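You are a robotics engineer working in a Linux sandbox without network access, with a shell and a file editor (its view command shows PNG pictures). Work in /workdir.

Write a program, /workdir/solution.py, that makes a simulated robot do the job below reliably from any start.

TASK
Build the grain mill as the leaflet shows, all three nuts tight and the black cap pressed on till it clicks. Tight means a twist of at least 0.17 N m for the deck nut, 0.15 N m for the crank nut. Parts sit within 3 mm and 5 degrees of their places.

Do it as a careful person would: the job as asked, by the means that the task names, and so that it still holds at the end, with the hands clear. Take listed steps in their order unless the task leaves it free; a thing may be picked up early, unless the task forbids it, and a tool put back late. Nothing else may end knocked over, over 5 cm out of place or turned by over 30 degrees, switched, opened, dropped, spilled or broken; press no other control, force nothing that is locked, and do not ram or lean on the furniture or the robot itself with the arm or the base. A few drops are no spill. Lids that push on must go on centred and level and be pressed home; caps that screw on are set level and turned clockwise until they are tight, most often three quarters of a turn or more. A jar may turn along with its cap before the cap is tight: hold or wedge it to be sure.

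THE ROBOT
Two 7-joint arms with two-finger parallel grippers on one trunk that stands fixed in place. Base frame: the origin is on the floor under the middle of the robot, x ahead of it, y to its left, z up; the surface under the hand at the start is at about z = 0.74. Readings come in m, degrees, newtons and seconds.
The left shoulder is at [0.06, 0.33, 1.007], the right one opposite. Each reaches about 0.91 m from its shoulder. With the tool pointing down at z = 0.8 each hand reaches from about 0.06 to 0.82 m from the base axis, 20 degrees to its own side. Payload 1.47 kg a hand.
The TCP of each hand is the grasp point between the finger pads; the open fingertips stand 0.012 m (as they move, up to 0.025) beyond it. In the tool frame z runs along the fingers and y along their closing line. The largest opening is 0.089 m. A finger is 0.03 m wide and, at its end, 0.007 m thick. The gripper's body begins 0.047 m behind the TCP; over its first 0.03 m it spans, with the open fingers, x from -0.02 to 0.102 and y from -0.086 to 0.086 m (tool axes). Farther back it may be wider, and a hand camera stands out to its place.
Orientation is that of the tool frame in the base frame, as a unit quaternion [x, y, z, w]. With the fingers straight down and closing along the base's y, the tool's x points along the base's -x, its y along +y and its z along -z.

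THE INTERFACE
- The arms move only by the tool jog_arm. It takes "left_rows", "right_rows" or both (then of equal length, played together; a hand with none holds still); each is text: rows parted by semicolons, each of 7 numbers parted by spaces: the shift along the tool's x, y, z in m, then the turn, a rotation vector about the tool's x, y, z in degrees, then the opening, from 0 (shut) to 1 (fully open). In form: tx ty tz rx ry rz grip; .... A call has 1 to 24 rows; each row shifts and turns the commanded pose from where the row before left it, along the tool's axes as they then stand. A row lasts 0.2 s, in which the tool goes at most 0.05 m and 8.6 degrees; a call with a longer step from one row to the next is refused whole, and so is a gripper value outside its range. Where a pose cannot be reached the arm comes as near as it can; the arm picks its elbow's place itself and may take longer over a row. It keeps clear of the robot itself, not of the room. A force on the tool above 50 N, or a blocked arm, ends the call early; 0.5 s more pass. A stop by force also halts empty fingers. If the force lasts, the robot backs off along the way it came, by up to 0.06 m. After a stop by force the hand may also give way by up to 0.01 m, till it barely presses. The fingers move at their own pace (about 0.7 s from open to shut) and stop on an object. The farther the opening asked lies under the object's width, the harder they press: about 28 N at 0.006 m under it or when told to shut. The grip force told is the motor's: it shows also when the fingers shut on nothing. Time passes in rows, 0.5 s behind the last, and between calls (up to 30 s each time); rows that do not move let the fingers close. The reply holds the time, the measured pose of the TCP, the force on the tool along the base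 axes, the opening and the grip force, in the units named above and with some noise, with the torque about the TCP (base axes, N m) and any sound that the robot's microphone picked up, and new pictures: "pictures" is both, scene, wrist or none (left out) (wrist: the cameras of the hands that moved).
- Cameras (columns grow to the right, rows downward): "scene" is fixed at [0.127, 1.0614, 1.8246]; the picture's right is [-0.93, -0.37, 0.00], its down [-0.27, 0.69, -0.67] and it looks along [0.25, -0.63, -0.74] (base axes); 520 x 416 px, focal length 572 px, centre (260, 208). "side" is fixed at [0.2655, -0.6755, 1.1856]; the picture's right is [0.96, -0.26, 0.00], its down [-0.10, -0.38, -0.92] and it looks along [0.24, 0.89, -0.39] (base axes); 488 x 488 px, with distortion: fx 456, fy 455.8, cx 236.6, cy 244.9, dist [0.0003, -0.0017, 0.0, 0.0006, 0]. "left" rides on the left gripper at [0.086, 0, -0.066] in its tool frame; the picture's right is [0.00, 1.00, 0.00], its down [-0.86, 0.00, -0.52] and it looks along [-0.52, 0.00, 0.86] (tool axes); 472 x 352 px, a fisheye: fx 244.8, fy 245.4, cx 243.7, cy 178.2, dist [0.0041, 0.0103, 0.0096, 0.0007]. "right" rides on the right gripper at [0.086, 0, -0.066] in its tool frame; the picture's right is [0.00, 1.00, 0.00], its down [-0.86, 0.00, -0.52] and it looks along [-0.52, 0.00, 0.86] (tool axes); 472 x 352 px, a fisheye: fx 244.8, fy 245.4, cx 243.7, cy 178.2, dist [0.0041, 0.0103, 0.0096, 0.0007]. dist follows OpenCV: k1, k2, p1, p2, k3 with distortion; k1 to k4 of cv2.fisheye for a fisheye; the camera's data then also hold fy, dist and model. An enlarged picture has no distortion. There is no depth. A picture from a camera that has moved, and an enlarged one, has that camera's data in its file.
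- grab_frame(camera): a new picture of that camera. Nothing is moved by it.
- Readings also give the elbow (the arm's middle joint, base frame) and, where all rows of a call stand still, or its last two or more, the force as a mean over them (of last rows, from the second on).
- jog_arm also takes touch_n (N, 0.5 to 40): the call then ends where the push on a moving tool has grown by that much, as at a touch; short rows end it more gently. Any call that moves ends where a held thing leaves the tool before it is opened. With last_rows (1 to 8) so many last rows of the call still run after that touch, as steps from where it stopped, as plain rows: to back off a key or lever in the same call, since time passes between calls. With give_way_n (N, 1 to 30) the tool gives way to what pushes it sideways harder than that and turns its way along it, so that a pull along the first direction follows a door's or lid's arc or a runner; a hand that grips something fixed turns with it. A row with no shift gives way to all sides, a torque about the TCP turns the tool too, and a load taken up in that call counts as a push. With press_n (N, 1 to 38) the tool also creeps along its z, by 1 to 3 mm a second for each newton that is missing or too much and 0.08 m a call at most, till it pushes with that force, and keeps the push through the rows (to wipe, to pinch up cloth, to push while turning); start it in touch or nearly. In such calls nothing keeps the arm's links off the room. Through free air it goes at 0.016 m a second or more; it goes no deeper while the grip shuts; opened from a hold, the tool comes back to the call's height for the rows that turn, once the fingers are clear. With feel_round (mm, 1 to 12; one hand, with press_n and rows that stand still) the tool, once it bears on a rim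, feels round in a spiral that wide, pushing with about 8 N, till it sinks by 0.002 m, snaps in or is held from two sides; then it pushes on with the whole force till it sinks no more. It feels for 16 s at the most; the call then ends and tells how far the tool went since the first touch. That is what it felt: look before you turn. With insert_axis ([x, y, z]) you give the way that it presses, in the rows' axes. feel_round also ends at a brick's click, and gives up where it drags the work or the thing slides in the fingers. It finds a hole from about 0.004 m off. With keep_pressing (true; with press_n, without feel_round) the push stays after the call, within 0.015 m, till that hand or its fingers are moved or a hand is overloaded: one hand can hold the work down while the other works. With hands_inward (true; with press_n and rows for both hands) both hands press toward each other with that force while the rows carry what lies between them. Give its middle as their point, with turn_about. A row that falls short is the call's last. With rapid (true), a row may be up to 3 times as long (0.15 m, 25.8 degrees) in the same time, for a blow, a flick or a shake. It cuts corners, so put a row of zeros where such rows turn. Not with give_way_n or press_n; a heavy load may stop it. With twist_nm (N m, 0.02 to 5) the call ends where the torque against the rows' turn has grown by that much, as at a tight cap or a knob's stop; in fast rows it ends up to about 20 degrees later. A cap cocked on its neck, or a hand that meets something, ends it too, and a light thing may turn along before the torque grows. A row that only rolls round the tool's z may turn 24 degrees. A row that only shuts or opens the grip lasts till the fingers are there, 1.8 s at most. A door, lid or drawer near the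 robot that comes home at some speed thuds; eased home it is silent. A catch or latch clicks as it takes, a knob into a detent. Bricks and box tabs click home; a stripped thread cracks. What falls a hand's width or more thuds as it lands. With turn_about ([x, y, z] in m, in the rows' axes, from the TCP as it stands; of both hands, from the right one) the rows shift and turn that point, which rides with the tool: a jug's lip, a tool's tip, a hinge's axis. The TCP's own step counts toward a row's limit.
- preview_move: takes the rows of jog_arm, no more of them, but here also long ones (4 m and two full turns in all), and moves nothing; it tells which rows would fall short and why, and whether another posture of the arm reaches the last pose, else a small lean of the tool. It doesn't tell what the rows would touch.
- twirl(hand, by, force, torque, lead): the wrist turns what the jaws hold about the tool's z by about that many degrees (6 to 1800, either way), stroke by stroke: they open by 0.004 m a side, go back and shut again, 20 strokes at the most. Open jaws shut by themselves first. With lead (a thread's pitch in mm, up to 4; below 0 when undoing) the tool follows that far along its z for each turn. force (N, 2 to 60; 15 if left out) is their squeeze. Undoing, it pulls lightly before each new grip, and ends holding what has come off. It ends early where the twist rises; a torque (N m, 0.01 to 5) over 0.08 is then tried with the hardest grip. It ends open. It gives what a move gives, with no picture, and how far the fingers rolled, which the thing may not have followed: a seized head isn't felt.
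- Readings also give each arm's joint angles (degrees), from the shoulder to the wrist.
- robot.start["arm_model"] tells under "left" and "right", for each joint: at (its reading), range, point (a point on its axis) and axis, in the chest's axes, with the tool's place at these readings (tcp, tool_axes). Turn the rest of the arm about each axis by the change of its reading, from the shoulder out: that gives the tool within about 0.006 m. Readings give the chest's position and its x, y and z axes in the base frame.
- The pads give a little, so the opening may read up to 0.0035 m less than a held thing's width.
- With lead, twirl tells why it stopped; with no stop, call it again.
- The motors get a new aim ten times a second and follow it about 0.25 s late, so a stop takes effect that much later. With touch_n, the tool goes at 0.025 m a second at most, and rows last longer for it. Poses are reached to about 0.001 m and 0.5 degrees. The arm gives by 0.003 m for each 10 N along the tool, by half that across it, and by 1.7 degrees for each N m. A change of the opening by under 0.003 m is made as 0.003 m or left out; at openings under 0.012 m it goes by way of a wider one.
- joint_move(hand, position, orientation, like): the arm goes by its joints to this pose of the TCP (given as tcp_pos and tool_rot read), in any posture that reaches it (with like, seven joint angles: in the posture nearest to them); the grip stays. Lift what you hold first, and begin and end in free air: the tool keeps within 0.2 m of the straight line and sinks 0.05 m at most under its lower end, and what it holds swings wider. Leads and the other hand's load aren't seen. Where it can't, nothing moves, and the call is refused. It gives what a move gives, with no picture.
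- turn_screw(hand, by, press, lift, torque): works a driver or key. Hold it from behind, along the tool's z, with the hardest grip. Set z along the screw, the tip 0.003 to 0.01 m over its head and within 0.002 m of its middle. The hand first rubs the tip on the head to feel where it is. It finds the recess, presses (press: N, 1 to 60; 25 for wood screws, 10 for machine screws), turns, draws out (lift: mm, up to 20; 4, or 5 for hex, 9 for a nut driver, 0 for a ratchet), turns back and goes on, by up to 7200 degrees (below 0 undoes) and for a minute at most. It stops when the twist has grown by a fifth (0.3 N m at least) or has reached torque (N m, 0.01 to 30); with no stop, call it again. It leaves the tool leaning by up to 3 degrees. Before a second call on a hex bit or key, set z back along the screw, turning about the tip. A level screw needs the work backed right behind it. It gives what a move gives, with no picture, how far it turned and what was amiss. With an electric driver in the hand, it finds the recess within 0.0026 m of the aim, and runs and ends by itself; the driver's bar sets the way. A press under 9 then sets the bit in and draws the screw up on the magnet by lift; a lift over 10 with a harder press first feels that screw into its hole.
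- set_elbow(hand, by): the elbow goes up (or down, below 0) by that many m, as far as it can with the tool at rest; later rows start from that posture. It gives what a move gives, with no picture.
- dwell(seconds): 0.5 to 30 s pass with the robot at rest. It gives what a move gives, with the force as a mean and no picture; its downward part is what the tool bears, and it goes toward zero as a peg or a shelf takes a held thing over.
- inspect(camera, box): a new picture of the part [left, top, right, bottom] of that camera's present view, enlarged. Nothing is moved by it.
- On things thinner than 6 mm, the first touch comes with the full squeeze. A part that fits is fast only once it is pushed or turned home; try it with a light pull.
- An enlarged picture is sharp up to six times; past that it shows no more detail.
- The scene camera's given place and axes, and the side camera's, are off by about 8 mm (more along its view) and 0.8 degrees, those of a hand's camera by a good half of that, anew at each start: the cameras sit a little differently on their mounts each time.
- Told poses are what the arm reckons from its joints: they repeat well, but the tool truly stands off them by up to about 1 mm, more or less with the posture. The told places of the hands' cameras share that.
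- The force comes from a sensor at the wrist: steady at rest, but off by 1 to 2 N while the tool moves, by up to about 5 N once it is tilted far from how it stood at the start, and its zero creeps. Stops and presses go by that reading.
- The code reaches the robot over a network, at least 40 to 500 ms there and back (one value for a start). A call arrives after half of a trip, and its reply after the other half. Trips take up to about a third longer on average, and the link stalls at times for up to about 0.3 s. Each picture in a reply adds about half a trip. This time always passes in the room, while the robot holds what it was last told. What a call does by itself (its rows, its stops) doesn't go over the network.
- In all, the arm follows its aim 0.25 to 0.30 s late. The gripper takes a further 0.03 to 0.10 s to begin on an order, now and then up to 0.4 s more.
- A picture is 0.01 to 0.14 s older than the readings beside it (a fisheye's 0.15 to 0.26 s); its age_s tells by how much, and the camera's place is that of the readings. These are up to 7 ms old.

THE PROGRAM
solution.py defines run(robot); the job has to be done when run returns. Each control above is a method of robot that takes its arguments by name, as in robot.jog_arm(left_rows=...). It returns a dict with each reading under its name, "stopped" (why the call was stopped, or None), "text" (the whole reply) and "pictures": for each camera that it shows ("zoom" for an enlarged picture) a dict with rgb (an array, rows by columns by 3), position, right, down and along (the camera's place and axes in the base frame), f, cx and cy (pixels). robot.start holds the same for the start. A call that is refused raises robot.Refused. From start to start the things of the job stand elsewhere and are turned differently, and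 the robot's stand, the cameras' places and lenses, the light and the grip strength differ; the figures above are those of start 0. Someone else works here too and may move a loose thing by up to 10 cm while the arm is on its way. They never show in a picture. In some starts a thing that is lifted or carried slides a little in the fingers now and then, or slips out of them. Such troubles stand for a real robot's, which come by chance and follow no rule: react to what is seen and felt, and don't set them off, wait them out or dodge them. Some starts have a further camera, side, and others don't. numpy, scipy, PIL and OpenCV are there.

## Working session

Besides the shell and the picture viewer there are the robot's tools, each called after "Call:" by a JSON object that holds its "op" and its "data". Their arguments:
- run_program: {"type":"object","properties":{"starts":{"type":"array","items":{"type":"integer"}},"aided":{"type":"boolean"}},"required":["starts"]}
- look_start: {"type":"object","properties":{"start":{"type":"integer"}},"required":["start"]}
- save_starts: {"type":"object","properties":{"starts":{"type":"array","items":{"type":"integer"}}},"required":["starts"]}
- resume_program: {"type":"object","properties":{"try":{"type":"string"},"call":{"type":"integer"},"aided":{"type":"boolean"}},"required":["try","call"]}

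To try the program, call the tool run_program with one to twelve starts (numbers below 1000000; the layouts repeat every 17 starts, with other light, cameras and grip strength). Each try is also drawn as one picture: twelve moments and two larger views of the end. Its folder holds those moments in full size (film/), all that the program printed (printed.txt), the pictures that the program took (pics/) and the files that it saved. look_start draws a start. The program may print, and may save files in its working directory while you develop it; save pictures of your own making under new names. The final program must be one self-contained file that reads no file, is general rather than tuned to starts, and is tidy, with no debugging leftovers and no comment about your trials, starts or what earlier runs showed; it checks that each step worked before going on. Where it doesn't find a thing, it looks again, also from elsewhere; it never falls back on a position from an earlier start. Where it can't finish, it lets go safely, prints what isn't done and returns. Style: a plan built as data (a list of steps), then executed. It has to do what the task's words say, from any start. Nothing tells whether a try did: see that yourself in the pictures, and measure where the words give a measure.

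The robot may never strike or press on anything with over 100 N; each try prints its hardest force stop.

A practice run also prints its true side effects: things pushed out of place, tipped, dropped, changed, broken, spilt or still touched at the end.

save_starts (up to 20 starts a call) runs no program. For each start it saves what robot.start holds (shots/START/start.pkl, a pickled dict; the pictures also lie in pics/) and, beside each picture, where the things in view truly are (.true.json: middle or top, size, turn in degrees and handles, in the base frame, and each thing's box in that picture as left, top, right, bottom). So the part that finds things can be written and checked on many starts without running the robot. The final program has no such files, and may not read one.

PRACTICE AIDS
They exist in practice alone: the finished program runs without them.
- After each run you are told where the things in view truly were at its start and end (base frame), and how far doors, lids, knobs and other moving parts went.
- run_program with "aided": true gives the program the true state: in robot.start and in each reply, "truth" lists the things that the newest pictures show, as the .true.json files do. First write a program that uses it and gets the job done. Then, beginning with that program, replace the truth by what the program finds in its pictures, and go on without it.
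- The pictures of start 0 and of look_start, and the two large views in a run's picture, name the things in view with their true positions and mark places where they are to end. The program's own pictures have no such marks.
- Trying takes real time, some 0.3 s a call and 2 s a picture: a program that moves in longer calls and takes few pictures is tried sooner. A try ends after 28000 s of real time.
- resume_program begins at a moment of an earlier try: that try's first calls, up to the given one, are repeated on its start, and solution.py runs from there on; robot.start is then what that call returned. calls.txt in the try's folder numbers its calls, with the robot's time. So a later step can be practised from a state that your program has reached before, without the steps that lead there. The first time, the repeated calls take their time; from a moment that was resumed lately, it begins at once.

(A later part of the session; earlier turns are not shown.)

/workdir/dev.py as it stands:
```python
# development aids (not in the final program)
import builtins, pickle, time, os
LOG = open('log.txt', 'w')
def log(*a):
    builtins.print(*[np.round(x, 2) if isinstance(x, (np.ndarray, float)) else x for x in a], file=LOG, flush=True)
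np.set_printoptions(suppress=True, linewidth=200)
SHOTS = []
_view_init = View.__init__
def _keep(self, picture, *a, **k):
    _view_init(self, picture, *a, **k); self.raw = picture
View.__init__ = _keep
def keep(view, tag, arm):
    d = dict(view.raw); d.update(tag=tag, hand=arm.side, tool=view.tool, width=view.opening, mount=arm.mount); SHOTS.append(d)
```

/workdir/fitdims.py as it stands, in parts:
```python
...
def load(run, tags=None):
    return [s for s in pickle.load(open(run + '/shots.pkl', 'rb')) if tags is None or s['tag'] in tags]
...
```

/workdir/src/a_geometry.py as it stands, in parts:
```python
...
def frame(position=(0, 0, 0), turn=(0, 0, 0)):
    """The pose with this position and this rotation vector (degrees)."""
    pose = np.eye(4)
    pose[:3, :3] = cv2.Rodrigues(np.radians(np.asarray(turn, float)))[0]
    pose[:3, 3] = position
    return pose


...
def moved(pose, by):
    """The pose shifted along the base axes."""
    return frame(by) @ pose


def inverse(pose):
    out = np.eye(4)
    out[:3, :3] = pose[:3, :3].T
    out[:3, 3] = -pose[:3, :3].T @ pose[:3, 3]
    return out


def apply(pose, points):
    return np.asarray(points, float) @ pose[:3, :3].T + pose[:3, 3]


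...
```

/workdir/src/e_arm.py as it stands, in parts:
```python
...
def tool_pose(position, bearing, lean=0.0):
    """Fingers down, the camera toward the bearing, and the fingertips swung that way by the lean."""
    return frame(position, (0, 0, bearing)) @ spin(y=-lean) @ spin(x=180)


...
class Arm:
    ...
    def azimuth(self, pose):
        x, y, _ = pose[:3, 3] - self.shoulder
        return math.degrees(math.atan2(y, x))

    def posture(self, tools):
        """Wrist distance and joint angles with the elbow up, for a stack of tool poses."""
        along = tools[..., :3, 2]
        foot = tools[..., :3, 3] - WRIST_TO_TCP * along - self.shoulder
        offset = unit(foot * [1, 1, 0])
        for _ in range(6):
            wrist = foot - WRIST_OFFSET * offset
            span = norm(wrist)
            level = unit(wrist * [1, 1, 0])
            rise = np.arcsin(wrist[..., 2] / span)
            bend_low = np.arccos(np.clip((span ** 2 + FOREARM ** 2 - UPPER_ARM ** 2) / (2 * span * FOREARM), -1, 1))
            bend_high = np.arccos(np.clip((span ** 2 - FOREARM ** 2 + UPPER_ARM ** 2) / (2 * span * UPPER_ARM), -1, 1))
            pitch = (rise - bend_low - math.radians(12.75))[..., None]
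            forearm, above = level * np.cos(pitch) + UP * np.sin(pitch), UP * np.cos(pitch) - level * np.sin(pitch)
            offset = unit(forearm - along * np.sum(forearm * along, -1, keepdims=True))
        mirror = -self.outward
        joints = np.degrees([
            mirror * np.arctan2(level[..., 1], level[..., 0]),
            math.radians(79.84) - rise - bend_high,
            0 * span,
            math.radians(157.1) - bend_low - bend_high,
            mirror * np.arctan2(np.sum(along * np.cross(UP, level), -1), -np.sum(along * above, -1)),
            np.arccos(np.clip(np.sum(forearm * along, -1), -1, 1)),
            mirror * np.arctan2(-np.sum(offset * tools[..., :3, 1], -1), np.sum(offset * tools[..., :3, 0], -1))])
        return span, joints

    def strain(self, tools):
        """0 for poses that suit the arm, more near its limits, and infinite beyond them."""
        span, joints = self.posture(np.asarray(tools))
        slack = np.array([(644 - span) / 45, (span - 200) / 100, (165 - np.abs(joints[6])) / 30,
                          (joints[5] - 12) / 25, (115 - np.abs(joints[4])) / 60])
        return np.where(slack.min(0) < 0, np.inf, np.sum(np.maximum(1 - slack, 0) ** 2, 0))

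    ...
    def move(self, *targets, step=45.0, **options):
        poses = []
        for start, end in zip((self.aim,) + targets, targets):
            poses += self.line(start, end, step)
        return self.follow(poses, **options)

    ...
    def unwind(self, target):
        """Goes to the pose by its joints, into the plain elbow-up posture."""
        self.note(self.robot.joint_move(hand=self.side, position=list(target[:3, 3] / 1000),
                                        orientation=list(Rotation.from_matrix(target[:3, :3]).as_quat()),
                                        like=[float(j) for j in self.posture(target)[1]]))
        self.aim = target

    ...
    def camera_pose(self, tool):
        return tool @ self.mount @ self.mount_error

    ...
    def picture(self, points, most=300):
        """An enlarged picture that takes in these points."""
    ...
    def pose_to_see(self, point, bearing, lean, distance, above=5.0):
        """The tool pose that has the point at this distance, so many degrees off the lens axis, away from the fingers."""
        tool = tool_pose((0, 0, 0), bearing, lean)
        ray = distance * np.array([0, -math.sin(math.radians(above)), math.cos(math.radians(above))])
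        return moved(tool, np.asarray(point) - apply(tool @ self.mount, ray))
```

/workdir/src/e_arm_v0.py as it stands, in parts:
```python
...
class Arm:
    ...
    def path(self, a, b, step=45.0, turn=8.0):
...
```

```bash
cd /workdir && ls runs start0/pics shots/0 shots/0/pics v | head -120; cat shots/0/pics/000_scene.true.json 2>/dev/null | head -c 2500; cat showshots.py montage.py
```

```text
runs:
002_start1
003_start1
004_start1
005_start1
006_start0
007_start1
008_start1
009_start10

shots/0:
pics
start.pkl

shots/0/pics:
000_left.json
000_left.png
000_left.true.json
000_right.json
000_right.png
000_right.true.json
000_scene.json
000_scene.png
000_scene.true.json
000_side.json
000_side.png
000_side.true.json

start0/pics:
000_left.json
000_left.png
000_right.json
000_right.png
000_scene.json
000_scene.png
000_side.json
000_side.png

v:
m.png
m2.png
m3.png
{"time_s": 0.0, "things": [{"name": "mill base", "centre": [0.616, 0.151, 0.798], "size": [0.15, 0.15, 0.117], "yaw": -87.0, "tilt": 0, "foot_top_z": [0.74, 0.857], "box": [182, 147, 257, 224]}, {"name": "notched side panel", "centre": [0.671, 0.506, 0.783], "size": [0.086, 0.008, 0.074], "yaw": -103.0, "tilt": 0, "foot_top_z": [0.746, 0.82], "box": [110, 264, 146, 312]}, {"name": "plain back panel", "centre": [0.706, 0.497, 0.783], "size": [0.086, 0.008, 0.074], "yaw": -103.0, "tilt": 0, "foot_top_z": [0.746, 0.82], "box": [98, 257, 132, 303]}, {"name": "notched side panel", "centre": [0.741, 0.489, 0.783], "size": [0.086, 0.008, 0.074], "yaw": -103.0, "tilt": 0, "foot_top_z": [0.746, 0.82], "box": [86, 249, 120, 296]}, {"name": "meal drawer", "centre": [0.607, 0.352, 0.776], "size": [0.074, 0.113, 0.072], "yaw": -90.0, "tilt": 0, "foot_top_z": [0.74, 0.812], "box": [159, 230, 211, 273]}, {"name": "spindle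 bridge", "centre": [0.431, 0.245, 0.75], "size": [0.104, 0.022, 0.02], "yaw": 53.0, "tilt": 0, "foot_top_z": [0.74, 0.76], "box": [254, 231, 295, 255]}, {"name": "square spindle", "centre": [0.666, 0.027, 0.806], "size": [0.016, 0.016, 0.122], "yaw": -73.0, "tilt": 0, "foot_top_z": [0.745, 0.867], "box": [219, 126, 226, 158]}, {"name": "gap ring", "centre": [0.563, -0.106, 0.743], "size": [0.021, 0.02, 0.007], "yaw": 7.0, "tilt": 0, "foot_top_z": [0.74, 0.747]}, {"name": "cone burr", "centre": [0.431, -0.184, 0.75], "size": [0.034, 0.034, 0.021], "yaw": 45.0, "tilt": 0, "foot_top_z": [0.74, 0.761], "box": [322, 128, 334, 140]}, {"name": "bearing sleeve", "centre": [0.658, -0.203, 0.765], "size": [0.018, 0.017, 0.05], "yaw": -119.0, "tilt": 0, "foot_top_z": [0.74, 0.79], "box": [254, 99, 260, 116]}, {"name": "mill deck", "centre": [0.482, 0.528, 0.754], "size": [0.12, 0.12, 0.012], "yaw": 148.0, "tilt": 8, "foot_top_z": [0.74, 0.769], "box": [164, 295, 243, 371]}, {"name": "ring burr", "centre": [0.575, 0.008, 0.753], "size": [0.058, 0.058, 0.027], "yaw": 25.0, "tilt": 0, "foot_top_z": [0.74, 0.767], "box": [246, 152, 267, 172]}, {"name": "copper hopper", "centre": [0.702, -0.088, 0.762], "size": [0.094, 0.094, 0.044], "yaw": -90.0, "tilt": 0, "foot_top_z": [0.74, 0.784], "box": [211, 112, 244, 138]}, {"name": "mill crank", "centre": [0.558, -0.166, 0.766], "size": [0.092, 0.022, 0.052], "yaw": 24.0, "tilt": 0, "foot_top_z": [0.74, 0.792], "box": [269, 115, 300, 132]}, {"name": "crank grip", "centre": [0.462, -0.007, 0.755], "size": [0.025, 0.024, 0.03],import sys,pickle,cv2,numpy as np
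from montage import montage
run=sys.argv[1]; tags=sys.argv[2].split(','); cols=int(sys.argv[3]); size=int(sys.argv[4]) if len(sys.argv)>4 else 472
S=pickle.load(open(run+'/shots.pkl','rb'))
ims=[]
for i,s in enumerate(S):
    if s['tag'] in tags or str(i) in tags:
        im=np.ascontiguousarray(s['rgb'][::-1,::-1,::-1])
        im=np.clip(255*(im/255.)**0.7,0,255).astype(np.uint8)
        cv2.putText(im,str(i),(3,14),0,0.5,(0,0,255),1); ims.append(im)
cv2.imwrite('v/m.png',montage(ims,cols,(size,size)))
import sys, cv2, numpy as np
def montage(ims, cols, size=None):
    if size is None:
        h=max(i.shape[0] for i in ims); w=max(i.shape[1] for i in ims)
    else: w,h=size
    rows=(len(ims)+cols-1)//cols
    out=np.zeros((rows*h,cols*w,3),np.uint8)
    for k,i in enumerate(ims):
        s=min(w/i.shape[1],h/i.shape[0])
        if abs(s-1)>1e-3: i=cv2.resize(i,(int(i.shape[1]*s),int(i.shape[0]*s)),interpolation=cv2.INTER_AREA if s<1 else cv2.INTER_CUBIC)
        r,c=divmod(k,cols); out[r*h:r*h+i.shape[0],c*w:c*w+i.shape[1]]=i
    return out
if __name__=='__main__':
    out=sys.argv[1]; cols=int(sys.argv[2]); sz=sys.argv[3]
    size=None if sz=='-' else tuple(map(int,sz.split('x')))
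    cv2.imwrite(out,montage([cv2.imread(f) for f in sys.argv[4:]],cols,size))
```

View /workdir/start0/pics/000_scene.png

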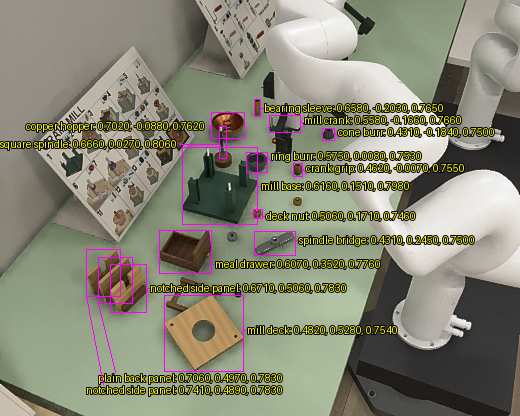

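```bash
cd /workdir && python showshots.py runs/009_start10 survey 4 && ls runs/009_start10 runs/009_start10/pics | head -40 && python - <<'E'
import pickle
s=pickle.load(open('shots/10/start.pkl','rb'))
print(s.keys())
import json
t=json.load(open('shots/10/pics/000_scene.true.json'))
for x in t['things']: print(x['name'],x['centre'],x['size'],x['yaw'],x['tilt'])
E
```

```text
runs/009_start10:
calls.txt
film
film.png
log.txt
pics
printed.txt
shots.pkl
solution.py

runs/009_start10/pics:
000_left.json
000_left.png
000_right.json
000_right.png
000_scene.json
000_scene.png
000_side.json
000_side.png
005_zoom.json
005_zoom.png
007_zoom.json
007_zoom.png
010_zoom.json
010_zoom.png
012_zoom.json
012_zoom.png
015_zoom.json
015_zoom.png
017_zoom.json
017_zoom.png
020_zoom.json
020_zoom.png
022_zoom.json
022_zoom.png
025_zoom.json
025_zoom.png
029_zoom.json
029_zoom.png
031_zoom.json
dict_keys(['stopped', 'text', 'clock', 'left_tcp_pos', 'left_tool_rot', 'left_contact_force', 'left_ft_torque', 'left_gripper_width', 'left_gripper_force', 'left_joint angles', 'left_elbow', 'right_tcp_pos', 'right_tool_rot', 'right_contact_force', 'right_ft_torque', 'right_gripper_width', 'right_gripper_force', 'right_joint angles', 'right_elbow', 'chest position', 'chest axes', 'pictures', 'arm_model'])
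mill base [0.665, -0.008, 0.798] [0.15, 0.15, 0.117] -90.0 0
notched side panel [0.751, 0.322, 0.783] [0.086, 0.008, 0.074] -82.0 0
plain back panel [0.787, 0.327, 0.783] [0.086, 0.008, 0.074] -82.0 0
notched side panel [0.823, 0.332, 0.783] [0.086, 0.008, 0.074] -82.0 0
meal drawer [0.743, 0.158, 0.776] [0.074, 0.113, 0.072] 23.0 0
spindle bridge [0.502, 0.057, 0.75] [0.104, 0.022, 0.02] 34.0 0
square spindle [0.782, -0.19, 0.806] [0.016, 0.016, 0.122] -81.0 0
gap ring [0.458, -0.066, 0.743] [0.021, 0.02, 0.007] -112.0 0
cone burr [0.592, 0.159, 0.75] [0.034, 0.034, 0.021] -136.0 0
bearing sleeve [0.786, -0.01, 0.765] [0.018, 0.017, 0.05] 67.0 0
mill deck [0.432, 0.19, 0.746] [0.12, 0.12, 0.012] 178.0 0
ring burr [0.578, -0.142, 0.753] [0.058, 0.058, 0.027] 57.0 0
copper hopper [0.683, -0.159, 0.762] [0.094, 0.094, 0.044] 89.0 0
mill crank [0.681, -0.337, 0.766] [0.092, 0.022, 0.052] 45.0 0
crank grip [0.446, -0.253, 0.755] [0.025, 0.024, 0.03] -168.0 0
deck nut [0.523, -0.049, 0.746] [0.023, 0.022, 0.012] 173.0 0
```

View /workdir/v/m.png

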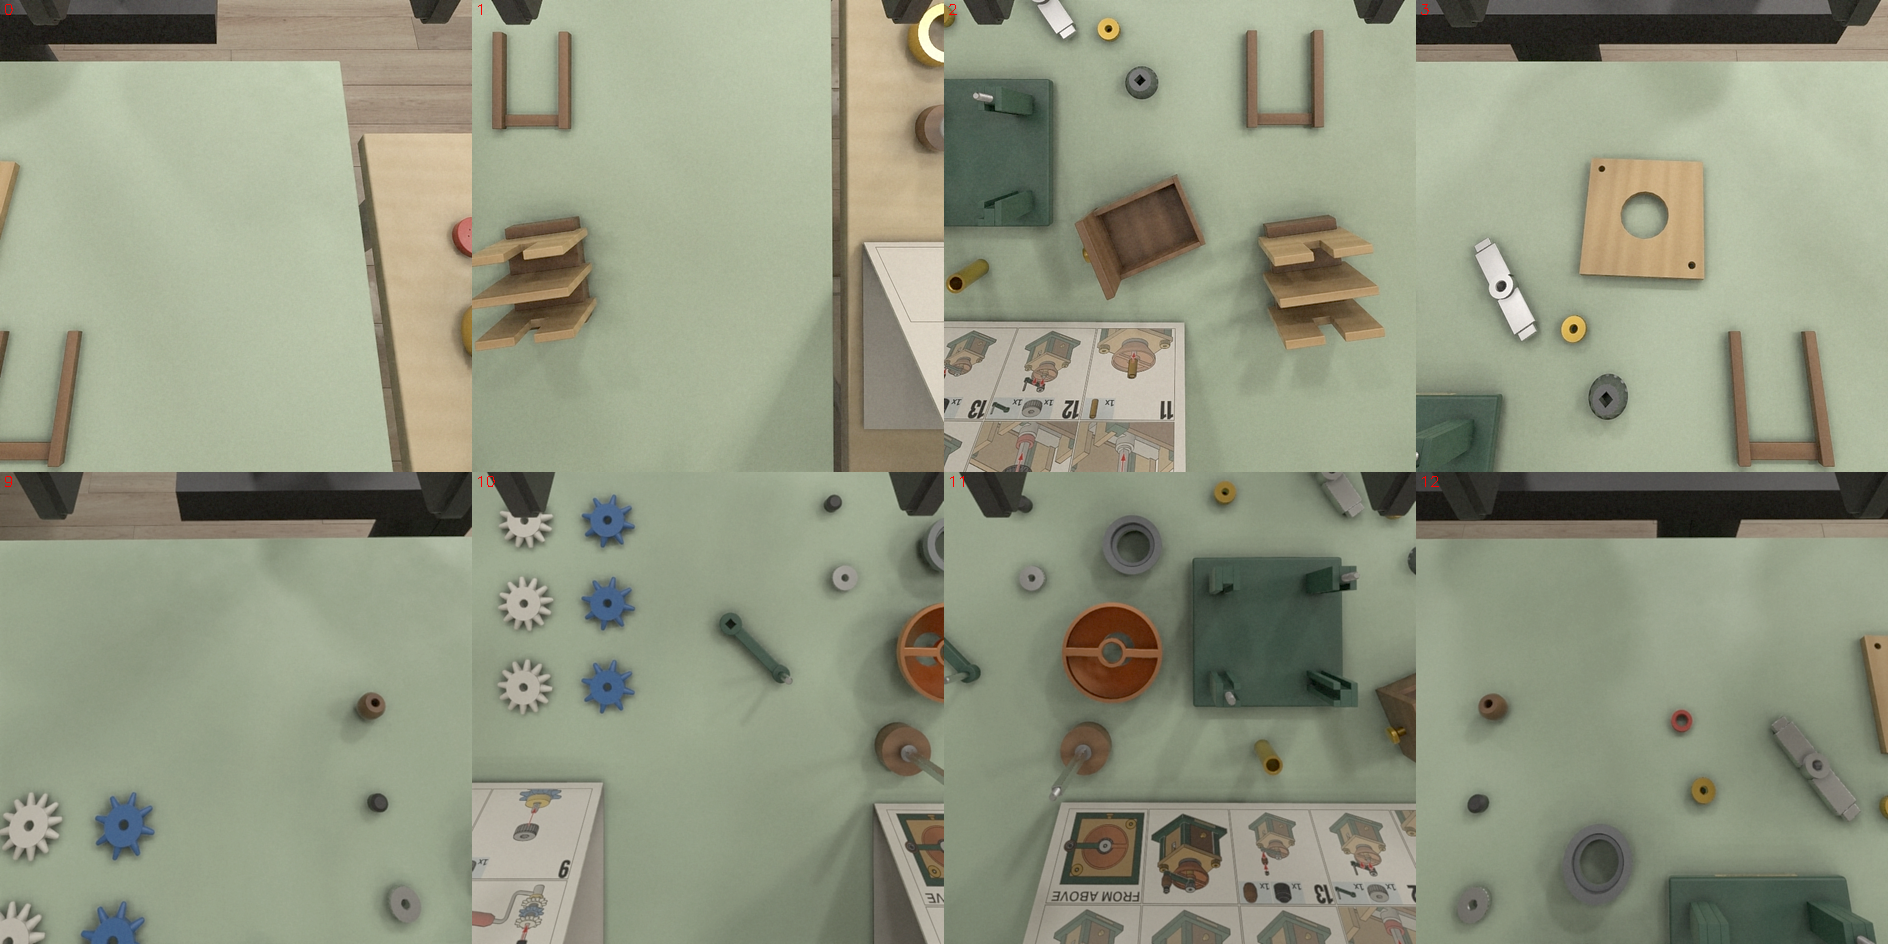

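Call:
{"op": "save_starts", "data": {"starts": [17,27,44]}}

```text
shots/17: start.pkl, pics/000_scene.true.json, pics/000_right.true.json, pics/000_left.true.json, pics/000_side.true.json
shots/27: start.pkl, pics/000_scene.true.json, pics/000_right.true.json, pics/000_left.true.json, pics/000_side.true.json
shots/44: start.pkl, pics/000_scene.true.json, pics/000_right.true.json, pics/000_left.true.json, pics/000_side.true.json
```

```bash
cd /workdir && python - <<'E'
import json,glob,os,pickle
for n in list(range(17))+[17,27,44]:
    if not os.path.exists(f'shots/{n}'): continue
    T={}
    for f in glob.glob(f'shots/{n}/pics/*.true.json'):
        for x in json.load(open(f))['things']: T.setdefault(x['name'],[]).append(x)
    s=pickle.load(open(f'shots/{n}/start.pkl','rb'))
    b=T['mill base'][0]; p=T['plain back panel'][0]
    print(n,b['centre'],b['yaw'],b['foot_top_z'][0],'rack',p['centre'][:2],p['yaw'],'chest',s['chest position'],s['left_tcp_pos'])
E
```

```text
0 [0.616, 0.151, 0.798] -87.0 0.74 rack [0.706, 0.497] -103.0 chest [-0.0, -0.0, 1.0071] [0.4053, 0.2235, 1.0813]
1 [0.605, -0.032, 0.798] -4.0 0.74 rack [0.673, 0.364] -80.0 chest [0.0, 0.0, 1.0071] [0.368, 0.1331, 1.1411]
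2 [0.609, -0.057, 0.798] -86.0 0.74 rack [0.765, 0.262] -116.0 chest [-0.0001, 0.0001, 1.0069] [0.3656, 0.1382, 1.097]
3 [0.655, 0.133, 0.798] -94.0 0.74 rack [0.742, 0.471] -72.0 chest [-0.0, 0.0001, 1.0069] [0.4023, 0.2294, 1.0927]
4 [0.588, 0.01, 0.798] 0.0 0.74 rack [0.712, 0.344] -68.0 chest [0.0002, -0.0002, 1.0069] [0.4293, 0.1735, 1.0603]
5 [0.591, 0.039, 0.798] -91.0 0.74 rack [0.719, 0.347] -97.0 chest [-0.0001, 0.0001, 1.0069] [0.4279, 0.1769, 1.0585]
6 [0.608, 0.058, 0.798] -92.0 0.74 rack [0.716, 0.429] -81.0 chest [0.0003, -0.0, 1.0069] [0.3298, 0.2108, 1.1397]
7 [0.59, 0.062, 0.798] -5.0 0.74 rack [0.74, 0.371] -64.0 chest [0.0001, 0.0, 1.0073] [0.3485, 0.6078, 1.0927]
8 [0.599, 0.032, 0.798] -87.0 0.74 rack [0.707, 0.368] -80.0 chest [-0.0001, -0.0002, 1.007] [0.4358, 0.1543, 1.0395]
9 [0.625, 0.041, 0.798] -91.0 0.74 rack [0.768, 0.35] -75.0 chest [0.0001, -0.0, 1.007] [0.3613, 0.1507, 1.1055]
10 [0.665, -0.008, 0.798] -90.0 0.74 rack [0.787, 0.327] -82.0 chest [0.0001, -0.0, 1.0069] [0.3602, 0.1537, 1.1247]
11 [0.629, 0.124, 0.798] -179.0 0.74 rack [0.74, 0.436] -88.0 chest [-0.0, 0.0, 1.0069] [0.2906, 0.6573, 1.1228]
12 [0.621, 0.039, 0.798] -85.0 0.74 rack [0.692, 0.353] -106.0 chest [-0.0, 0.0001, 1.007] [0.3789, 0.0989, 1.1179]
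13 [0.663, 0.154, 0.798] -89.0 0.74 rack [0.767, 0.44] -97.0 chest [0.0001, 0.0001, 1.007] [0.3982, 0.2355, 1.0861]
14 [0.621, 0.152, 0.798] -92.0 0.74 rack [0.78, 0.462] -110.0 chest [-0.0001, -0.0001, 1.0071] [0.3849, 0.2572, 1.0809]
15 [0.646, 0.096, 0.798] -90.0 0.74 rack [0.742, 0.421] -123.0 chest [-0.0002, -0.0001, 1.0071] [0.4128, 0.2091, 1.0685]
16 [0.62, 0.006, 0.798] -88.0 0.74 rack [0.689, 0.299] -95.0 chest [0.0001, 0.0001, 1.0069] [0.4476, 0.1178, 1.0478]
17 [0.616, 0.151, 0.798] -87.0 0.74 rack [0.706, 0.497] -103.0 chest [-0.0001, -0.0, 1.0071] [0.4067, 0.2201, 1.051]
27 [0.665, -0.007, 0.798] -90.0 0.74 rack [0.787, 0.327] -82.0 chest [0.0, -0.0001, 1.007] [0.3958, 0.2398, 1.1263]
44 [0.665, -0.007, 0.798] -90.0 0.74 rack [0.787, 0.327] -82.0 chest [0.0, -0.0002, 1.0071] [0.4311, 0.1686, 1.0569]
```

```bash
cd /workdir && sed -i 's/math.radians(157.1) - bend_low - bend_high/math.radians(22.9) + bend_low + bend_high/' src/e_arm.py && cat > exp2.py <<'E'
def run(robot):
    arms = [Arm(robot, s) for s in ('left', 'right')]
    base = next(np.array(t['centre']) * 1000 for t in robot.start['truth'] if t['name'] == 'mill base')
    park = lambda a: tool_pose((400, 480 * a.outward, 1090), 0, 5)
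    for a in arms:
        a.unwind(park(a)); log(a.side, a.joints, a.posture(a.aim)[1])
    for a in arms:
        ys = (490, 200) if a.outward > 0 else (-380, -90)
        for x, y in ((480, ys[0]), (730, ys[0]), (730, ys[1]), (480, ys[1])):
            T = a.pose_to_see((x, y, 740), 0, 15 if x < 500 else 30, 450, 14)
            r = a.move(T, T); log(a.side, r, T[:3, 3], a.joints, a.posture(a.aim)[1], a.strain(T))
            ang = np.radians(np.arange(0, 360, 90)); cam = a.camera_pose(a.pose)
            c = apply(inverse(cam), (x, y, 740)); pts = apply(cam, c + 200 * np.stack([np.cos(ang), np.sin(ang), 0 * ang], 1))
            keep(a.picture(pts), 'survey', a)
        centre = base + [0, 0, 0]
        az = a.azimuth(frame(centre))
        for b, l in ((-100, 0), (0, 30), (100, 0)):
            c = [(a.strain(T) + abs(db) / 40 + abs(dl) / 15 + abs(ab - 8) / 20, T) for db in (-30, -15, 0, 15, 30) for dl in (-20, -10, 0, 10, 20, 30) for ab in (0, 8, 16)
                 for T in [a.pose_to_see(centre, az + b + db, l + dl, 280, ab)] if T[2, 3] > 935]
            cost, T = min(c, key=lambda x: x[0])
            r = a.move(T, T); log(a.side, r, T[:3, 3], a.joints, a.posture(a.aim)[1], a.strain(T), cost)
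            keep(a.picture(centre + np.array([(x, y, z) for x in (-75, 75) for y in (-75, 75) for z in (-50, 40)])), 'cal', a)
        if a.outward > 0: a.move(moved(a.aim, (-80, 0, 60)), park(a))
    pickle.dump(SHOTS, open('shots.pkl', 'wb'))
E
cat src/a_geometry.py src/b_parts.py src/c_vision.py src/e_arm.py dev.py exp2.py > solution.py
```

```text
(no output)
```

Call:
{"op": "run_program", "data": {"starts": [0,1,2,3,4,5,6,7], "aided": true}}

```text
start 0: the program ran to its end; ended at 51 s after 31 calls; force stops 0; side effects: none; picture: runs/011_start0/film.png
truly, at the start (base frame, m): mill base middle [0.616, 0.151, 0.798], turned -87.0 degrees; notched side panel middle [0.671, 0.506, 0.783], turned -103.0 degrees; plain back panel middle [0.706, 0.497, 0.783], turned -103.0 degrees; notched side panel middle [0.741, 0.489, 0.783], turned -103.0 degrees; meal drawer middle [0.607, 0.352, 0.776], turned -90.0 degrees; spindle bridge middle [0.431, 0.245, 0.75], turned 53.0 degrees; square spindle middle [0.666, 0.027, 0.806], turned -73.0 degrees; gap ring middle [0.563, -0.106, 0.743], turned 7.0 degrees; cone burr middle [0.431, -0.184, 0.75], turned 45.0 degrees; bearing sleeve middle [0.658, -0.203, 0.765], turned -119.0 degrees; mill deck middle [0.482, 0.528, 0.754], turned 148.0 degrees; ring burr middle [0.575, 0.008, 0.753], turned 25.0 degrees; copper hopper middle [0.702, -0.088, 0.762], turned -90.0 degrees; mill crank middle [0.558, -0.166, 0.766], turned 24.0 degrees; crank grip middle [0.462, -0.007, 0.755], turned -6.0 degrees; deck nut middle [0.506, 0.171, 0.746], turned -40.0 degrees
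truly, at the end (base frame, m): mill base middle [0.616, 0.151, 0.798], turned -87.0 degrees; notched side panel middle [0.671, 0.506, 0.783], turned -103.0 degrees; plain back panel middle [0.706, 0.497, 0.783], turned -103.0 degrees; notched side panel middle [0.741, 0.489, 0.783], turned -103.0 degrees; meal drawer middle [0.607, 0.352, 0.776], turned -90.0 degrees; spindle bridge middle [0.431, 0.245, 0.75], turned 53.0 degrees; square spindle middle [0.666, 0.027, 0.806], turned -73.0 degrees; gap ring middle [0.563, -0.106, 0.743], turned 7.0 degrees; cone burr middle [0.431, -0.184, 0.75], turned 45.0 degrees; bearing sleeve middle [0.658, -0.203, 0.765], turned -119.0 degrees; mill deck middle [0.482, 0.528, 0.754], turned 148.0 degrees; ring burr middle [0.575, 0.008, 0.753], turned 25.0 degrees; copper hopper middle [0.702, -0.088, 0.762], turned -90.0 degrees; mill crank middle [0.558, -0.166, 0.766], turned 24.0 degrees; crank grip middle [0.462, -0.007, 0.755], turned -6.0 degrees; deck nut middle [0.506, 0.171, 0.746], turned -40.0 degrees

start 1: the program ran to its end; ended at 50 s after 31 calls; force stops 0; side effects: none; picture: runs/011_start1/film.png
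truly, at the start (base frame, m): mill base middle [0.605, -0.032, 0.798], turned -4.0 degrees; notched side panel middle [0.637, 0.358, 0.783], turned -80.0 degrees; plain back panel middle [0.673, 0.364, 0.783], turned -80.0 degrees; notched side panel middle [0.708, 0.37, 0.783], turned -80.0 degrees; meal drawer middle [0.63, 0.237, 0.776], turned -11.0 degrees; spindle bridge middle [0.407, 0.094, 0.75], turned 137.0 degrees; square spindle middle [0.737, -0.138, 0.806], turned -73.0 degrees; gap ring middle [0.468, -0.053, 0.743], turned 95.0 degrees; cone burr middle [0.365, -0.241, 0.75], turned 157.0 degrees; bearing sleeve middle [0.548, 0.159, 0.765], turned -174.0 degrees; mill deck middle [0.394, 0.248, 0.746], turned 2.0 degrees; ring burr middle [0.62, -0.29, 0.753], turned 9.0 degrees; copper hopper middle [0.748, -0.255, 0.762], turned -180.0 degrees; mill crank middle [0.618, -0.153, 0.766], turned 4.0 degrees; crank grip middle [0.529, -0.164, 0.755], turned 8.0 degrees; deck nut middle [0.689, 0.125, 0.746], turned 89.0 degrees
truly, at the end (base frame, m): mill base middle [0.605, -0.032, 0.798], turned -4.0 degrees; notched side panel middle [0.637, 0.358, 0.783], turned -80.0 degrees; plain back panel middle [0.673, 0.364, 0.783], turned -80.0 degrees; notched side panel middle [0.708, 0.37, 0.783], turned -80.0 degrees; meal drawer middle [0.63, 0.237, 0.776], turned -11.0 degrees; spindle bridge middle [0.407, 0.094, 0.75], turned 137.0 degrees; square spindle middle [0.737, -0.138, 0.806], turned -73.0 degrees; gap ring middle [0.468, -0.053, 0.743], turned 95.0 degrees; cone burr middle [0.365, -0.241, 0.75], turned 157.0 degrees; bearing sleeve middle [0.548, 0.159, 0.765], turned -174.0 degrees; mill deck middle [0.394, 0.248, 0.746],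 turned 2.0 degrees; ring burr middle [0.62, -0.29, 0.753], turned 9.0 degrees; copper hopper middle [0.748, -0.255, 0.762], turned -180.0 degrees; mill crank middle [0.618, -0.153, 0.766], turned 4.0 degrees; crank grip middle [0.529, -0.164, 0.755], turned 8.0 degrees; deck nut middle [0.689, 0.125, 0.746], turned 89.0 degrees

start 2: the program ran to its end; ended at 63 s after 31 calls; force stops 0; side effects: none; picture: runs/011_start2/film.png
truly, at the start (base frame, m): mill base middle [0.609, -0.057, 0.798], turned -86.0 degrees; notched side panel middle [0.732, 0.278, 0.783], turned -116.0 degrees; plain back panel middle [0.765, 0.262, 0.783], turned -116.0 degrees; notched side panel middle [0.797, 0.247, 0.783], turned -116.0 degrees; meal drawer middle [0.395, 0.012, 0.776], turned -169.0 degrees; spindle bridge middle [0.595, 0.119, 0.75], turned 151.0 degrees; square spindle middle [0.678, -0.194, 0.806], turned -80.0 degrees; gap ring middle [0.574, -0.343, 0.743], turned 102.0 degrees; cone burr middle [0.377, -0.108, 0.75], turned 161.0 degrees; bearing sleeve middle [0.33, -0.082, 0.765], turned 2.0 degrees; mill deck middle [0.422, 0.2, 0.754], turned 31.0 degrees; ring burr middle [0.476, -0.167, 0.753], turned -96.0 degrees; copper hopper middle [0.677, -0.305, 0.762], turned -163.0 degrees; mill crank middle [0.546, -0.261, 0.766], turned 73.0 degrees; crank grip middle [0.573, -0.46, 0.755], turned 59.0 degrees; deck nut middle [0.541, -0.184, 0.746], turned 67.0 degrees
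truly, at the end (base frame, m): mill base middle [0.609, -0.057, 0.798], turned -86.0 degrees; notched side panel middle [0.732, 0.278, 0.783], turned -116.0 degrees; plain back panel middle [0.765, 0.262, 0.783], turned -116.0 degrees; notched side panel middle [0.797, 0.247, 0.783], turned -116.0 degrees; meal drawer middle [0.395, 0.012, 0.776], turned -169.0 degrees; spindle bridge middle [0.595, 0.119, 0.75], turned 151.0 degrees; square spindle middle [0.678, -0.194, 0.806], turned -80.0 degrees; gap ring middle [0.574, -0.343, 0.743], turned 102.0 degrees; cone burr middle [0.377, -0.108, 0.75], turned 161.0 degrees; bearing sleeve middle [0.33, -0.082, 0.765], turned 2.0 degrees; mill deck middle [0.422, 0.2, 0.754], turned 31.0 degrees; ring burr middle [0.476, -0.167, 0.753], turned -96.0 degrees; copper hopper middle [0.677, -0.305, 0.762], turned -163.0 degrees; mill crank middle [0.546, -0.261, 0.766], turned 73.0 degrees; crank grip middle [0.573, -0.46, 0.755], turned 59.0 degrees; deck nut middle [0.541, -0.184, 0.746], turned 67.0 degrees

start 3: the program ran to its end; ended at 57 s after 31 calls; force stops 0; side effects: none; picture: runs/011_start3/film.png
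truly, at the start (base frame, m): mill base middle [0.655, 0.133, 0.798], turned -94.0 degrees; notched side panel middle [0.708, 0.46, 0.783], turned -72.0 degrees; plain back panel middle [0.742, 0.471, 0.783], turned -72.0 degrees; notched side panel middle [0.777, 0.482, 0.783], turned -72.0 degrees; meal drawer middle [0.688, 0.285, 0.776], turned -75.0 degrees; spindle bridge middle [0.538, 0.281, 0.75], turned -121.0 degrees; square spindle middle [0.696, 0.001, 0.806], turned -63.0 degrees; gap ring middle [0.508, 0.142, 0.743], turned 164.0 degrees; cone burr middle [0.48, -0.255, 0.75], turned -32.0 degrees; bearing sleeve middle [0.545, 0.062, 0.765], turned -9.0 degrees; mill deck middle [0.546, 0.552, 0.753], turned 29.0 degrees; ring burr middle [0.57, -0.061, 0.753], turned -19.0 degrees; copper hopper middle [0.698, -0.104, 0.762], turned 92.0 degrees; mill crank middle [0.399, -0.017, 0.766], turned 107.0 degrees; crank grip middle [0.484, -0.046, 0.755], turned 38.0 degrees; deck nut middle [0.326, 0.164, 0.746], turned 120.0 degrees
truly, at the end (base frame, m): mill base middle [0.655, 0.133, 0.798], turned -94.0 degrees; notched side panel middle [0.708, 0.46, 0.783], turned -72.0 degrees; plain back panel middle [0.742, 0.471, 0.783], turned -72.0 degrees; notched side panel middle [0.777, 0.482, 0.783], turned -72.0 degrees; meal drawer middle [0.688, 0.285, 0.776], turned -75.0 degrees; spindle bridge middle [0.538, 0.281, 0.75], turned -121.0 degrees; square spindle middle [0.696, 0.001, 0.806], turned -63.0 degrees; gap ring middle [0.508, 0.142, 0.743], turned 164.0 degrees; cone burr middle [0.48, -0.255, 0.75], turned -32.0 degrees; bearing sleeve middle [0.545, 0.062, 0.765], turned -9.0 degrees; mill deck middle [0.546, 0.552, 0.753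], turned 29.0 degrees; ring burr middle [0.57, -0.061, 0.753], turned -19.0 degrees; copper hopper middle [0.698, -0.104, 0.762], turned 92.0 degrees; mill crank middle [0.399, -0.017, 0.766], turned 107.0 degrees; crank grip middle [0.484, -0.046, 0.755], turned 38.0 degrees; deck nut middle [0.326, 0.164, 0.746], turned 120.0 degrees

start 4: the program ran to its end; ended at 55 s after 31 calls; force stops 0; side effects: none; picture: runs/011_start4/film.png
truly, at the start (base frame, m): mill base middle [0.588, 0.01, 0.798], turned 0.0 degrees; notched side panel middle [0.678, 0.331, 0.783], turned -68.0 degrees; plain back panel middle [0.712, 0.344, 0.783], turned -68.0 degrees; notched side panel middle [0.745, 0.358, 0.783], turned -68.0 degrees; meal drawer middle [0.676, 0.218, 0.776], turned -104.0 degrees; spindle bridge middle [0.516, 0.181, 0.75], turned 124.0 degrees; square spindle middle [0.663, -0.154, 0.806], turned -108.0 degrees; gap ring middle [0.454, -0.237, 0.743], turned 155.0 degrees; cone burr middle [0.456, 0.027, 0.75], turned -17.0 degrees; bearing sleeve middle [0.361, 0.003, 0.765], turned 120.0 degrees; mill deck middle [0.376, 0.183, 0.746], turned -112.0 degrees; ring burr middle [0.722, -0.032, 0.753], turned -5.0 degrees; copper hopper middle [0.753, -0.309, 0.762], turned -95.0 degrees; mill crank middle [0.518, -0.239, 0.766], turned 76.0 degrees; crank grip middle [0.386, -0.133, 0.755], turned 152.0 degrees; deck nut middle [0.487, 0.416, 0.746], turned -48.0 degrees
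truly, at the end (base frame, m): mill base middle [0.588, 0.01, 0.798], turned 0.0 degrees; notched side panel middle [0.678, 0.331, 0.783], turned -68.0 degrees; plain back panel middle [0.712, 0.344, 0.783], turned -68.0 degrees; notched side panel middle [0.745, 0.358, 0.783], turned -68.0 degrees; meal drawer middle [0.676, 0.218, 0.776], turned -104.0 degrees; spindle bridge middle [0.516, 0.181, 0.75], turned 124.0 degrees; square spindle middle [0.663, -0.154, 0.806], turned -108.0 degrees; gap ring middle [0.454, -0.237, 0.743], turned 155.0 degrees; cone burr middle [0.456, 0.027, 0.75], turned -17.0 degrees; bearing sleeve middle [0.361, 0.003, 0.765], turned 120.0 degrees; mill deck middle [0.376, 0.183, 0.746], turned -112.0 degrees; ring burr middle [0.722, -0.032, 0.753], turned -5.0 degrees; copper hopper middle [0.753, -0.309, 0.762], turned -95.0 degrees; mill crank middle [0.518, -0.239, 0.766], turned 76.0 degrees; crank grip middle [0.386, -0.133, 0.755], turned 152.0 degrees; deck nut middle [0.487, 0.416, 0.746], turned -48.0 degrees

start 5: the program ran to its end; ended at 58 s after 31 calls; force stops 0; side effects: none; picture: runs/011_start5/film.png
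truly, at the start (base frame, m): mill base middle [0.591, 0.039, 0.798], turned -91.0 degrees; notched side panel middle [0.684, 0.351, 0.783], turned -97.0 degrees; plain back panel middle [0.719, 0.347, 0.783], turned -97.0 degrees; notched side panel middle [0.755, 0.343, 0.783], turned -97.0 degrees; meal drawer middle [0.577, 0.24, 0.776], turned -60.0 degrees; spindle bridge middle [0.433, 0.104, 0.75], turned -105.0 degrees; square spindle middle [0.716, -0.075, 0.806], turned -118.0 degrees; gap ring middle [0.735, 0.158, 0.743], turned 33.0 degrees; cone burr middle [0.396, -0.041, 0.75], turned 111.0 degrees; bearing sleeve middle [0.599, -0.119, 0.765], turned 113.0 degrees; mill deck middle [0.506, 0.427, 0.754], turned -80.0 degrees; ring burr middle [0.397, -0.12, 0.753], turned -151.0 degrees; copper hopper middle [0.761, -0.285, 0.762], turned -46.0 degrees; mill crank middle [0.582, -0.288, 0.766], turned -177.0 degrees; crank grip middle [0.472, -0.09, 0.755], turned 28.0 degrees; deck nut middle [0.445, 0.224, 0.746], turned 72.0 degrees
truly, at the end (base frame, m): mill base middle [0.591, 0.039, 0.798], turned -91.0 degrees; notched side panel middle [0.684, 0.351, 0.783], turned -97.0 degrees; plain back panel middle [0.719, 0.347, 0.783], turned -97.0 degrees; notched side panel middle [0.755, 0.343, 0.783], turned -97.0 degrees; meal drawer middle [0.577, 0.24, 0.776], turned -60.0 degrees; spindle bridge middle [0.433, 0.104, 0.75], turned -105.0 degrees; square spindle middle [0.716, -0.075, 0.806], turned -118.0 degrees; gap ring middle [0.735, 0.158, 0.743], turned 33.0 degrees; cone burr middle [0.396, -0.041, 0.75], turned 111.0 degrees; bearing sleeve middle [0.599, -0.119, 0.765], turned 113.0 degrees; mill deck middle [0.506, 0.427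, 0.754], turned -80.0 degrees; ring burr middle [0.397, -0.12, 0.753], turned -151.0 degrees; copper hopper middle [0.761, -0.285, 0.762], turned -46.0 degrees; mill crank middle [0.582, -0.288, 0.766], turned -177.0 degrees; crank grip middle [0.472, -0.09, 0.755], turned 28.0 degrees; deck nut middle [0.445, 0.224, 0.746], turned 72.0 degrees

start 6: the program ran to its end; ended at 52 s after 31 calls; force stops 0; side effects: none; picture: runs/011_start6/film.png
truly, at the start (base frame, m): mill base middle [0.608, 0.058, 0.798], turned -92.0 degrees; notched side panel middle [0.68, 0.424, 0.783], turned -81.0 degrees; plain back panel middle [0.716, 0.429, 0.783], turned -81.0 degrees; notched side panel middle [0.752, 0.434, 0.783], turned -81.0 degrees; meal drawer middle [0.71, 0.275, 0.776], turned -177.0 degrees; spindle bridge middle [0.418, 0.435, 0.75], turned 74.0 degrees; square spindle middle [0.64, -0.089, 0.806], turned -117.0 degrees; gap ring middle [0.619, 0.176, 0.743], turned 83.0 degrees; cone burr middle [0.535, 0.228, 0.75], turned -51.0 degrees; bearing sleeve middle [0.475, -0.004, 0.765], turned 23.0 degrees; mill deck middle [0.555, 0.417, 0.758], turned 101.0 degrees; ring burr middle [0.453, 0.09, 0.753], turned 57.0 degrees; copper hopper middle [0.664, -0.23, 0.762], turned 129.0 degrees; mill crank middle [0.448, -0.288, 0.766], turned 38.0 degrees; crank grip middle [0.411, -0.154, 0.755], turned -2.0 degrees; deck nut middle [0.416, 0.197, 0.746], turned -73.0 degrees
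truly, at the end (base frame, m): mill base middle [0.608, 0.058, 0.798], turned -92.0 degrees; notched side panel middle [0.68, 0.424, 0.783], turned -81.0 degrees; plain back panel middle [0.716, 0.429, 0.783], turned -81.0 degrees; notched side panel middle [0.752, 0.434, 0.783], turned -81.0 degrees; meal drawer middle [0.71, 0.275, 0.776], turned -177.0 degrees; spindle bridge middle [0.418, 0.435, 0.75], turned 74.0 degrees; square spindle middle [0.64, -0.089, 0.806], turned -117.0 degrees; gap ring middle [0.619, 0.176, 0.743], turned 83.0 degrees; cone burr middle [0.535, 0.228, 0.75], turned -51.0 degrees; bearing sleeve middle [0.475, -0.004, 0.765], turned 23.0 degrees; mill deck middle [0.555, 0.417, 0.758], turned 101.0 degrees; ring burr middle [0.453, 0.09, 0.753], turned 57.0 degrees; copper hopper middle [0.664, -0.23, 0.762], turned 129.0 degrees; mill crank middle [0.448, -0.288, 0.766], turned 38.0 degrees; crank grip middle [0.411, -0.154, 0.755], turned -2.0 degrees; deck nut middle [0.416, 0.197, 0.746], turned -73.0 degrees

start 7: the program ran to its end; ended at 51 s after 31 calls; force stops 0; side effects: none; picture: runs/011_start7/film.png
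truly, at the start (base frame, m): mill base middle [0.59, 0.062, 0.798], turned -5.0 degrees; notched side panel middle [0.707, 0.355, 0.783], turned -64.0 degrees; plain back panel middle [0.74, 0.371, 0.783], turned -64.0 degrees; notched side panel middle [0.772, 0.387, 0.783], turned -64.0 degrees; meal drawer middle [0.631, 0.258, 0.776], turned -91.0 degrees; spindle bridge middle [0.368, 0.135, 0.75], turned -51.0 degrees; square spindle middle [0.725, -0.098, 0.806], turned -105.0 degrees; gap ring middle [0.657, -0.106, 0.743], turned 150.0 degrees; cone burr middle [0.594, -0.264, 0.75], turned 39.0 degrees; bearing sleeve middle [0.576, -0.075, 0.765], turned 151.0 degrees; mill deck middle [0.467, 0.353, 0.758], turned 84.0 degrees; ring burr middle [0.39, 0.015, 0.753], turned 142.0 degrees; copper hopper middle [0.687, -0.23, 0.762], turned 91.0 degrees; mill crank middle [0.562, -0.124, 0.766], turned -169.0 degrees; crank grip middle [0.728, -0.037, 0.755], turned -75.0 degrees; deck nut middle [0.453, 0.117, 0.746], turned 11.0 degrees
truly, at the end (base frame, m): mill base middle [0.59, 0.062, 0.798], turned -5.0 degrees; notched side panel middle [0.707, 0.355, 0.783], turned -64.0 degrees; plain back panel middle [0.74, 0.371, 0.783], turned -64.0 degrees; notched side panel middle [0.772, 0.387, 0.783], turned -64.0 degrees; meal drawer middle [0.631, 0.258, 0.776], turned -91.0 degrees; spindle bridge middle [0.368, 0.135, 0.75], turned -51.0 degrees; square spindle middle [0.725, -0.098, 0.806], turned -105.0 degrees; gap ring middle [0.657, -0.106, 0.743], turned 150.0 degrees; cone burr middle [0.594, -0.264, 0.75], turned 39.0 degrees; bearing sleeve middle [0.576, -0.075, 0.765], turned 151.0 degrees; mill deck middle [0.467, 0.353, 0.758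], turned 84.0 degrees; ring burr middle [0.39, 0.015, 0.753], turned 142.0 degrees; copper hopper middle [0.687, -0.23, 0.762], turned 91.0 degrees; mill crank middle [0.562, -0.124, 0.766], turned -169.0 degrees; crank grip middle [0.728, -0.037, 0.755], turned -75.0 degrees; deck nut middle [0.453, 0.117, 0.746], turned 11.0 degrees
```

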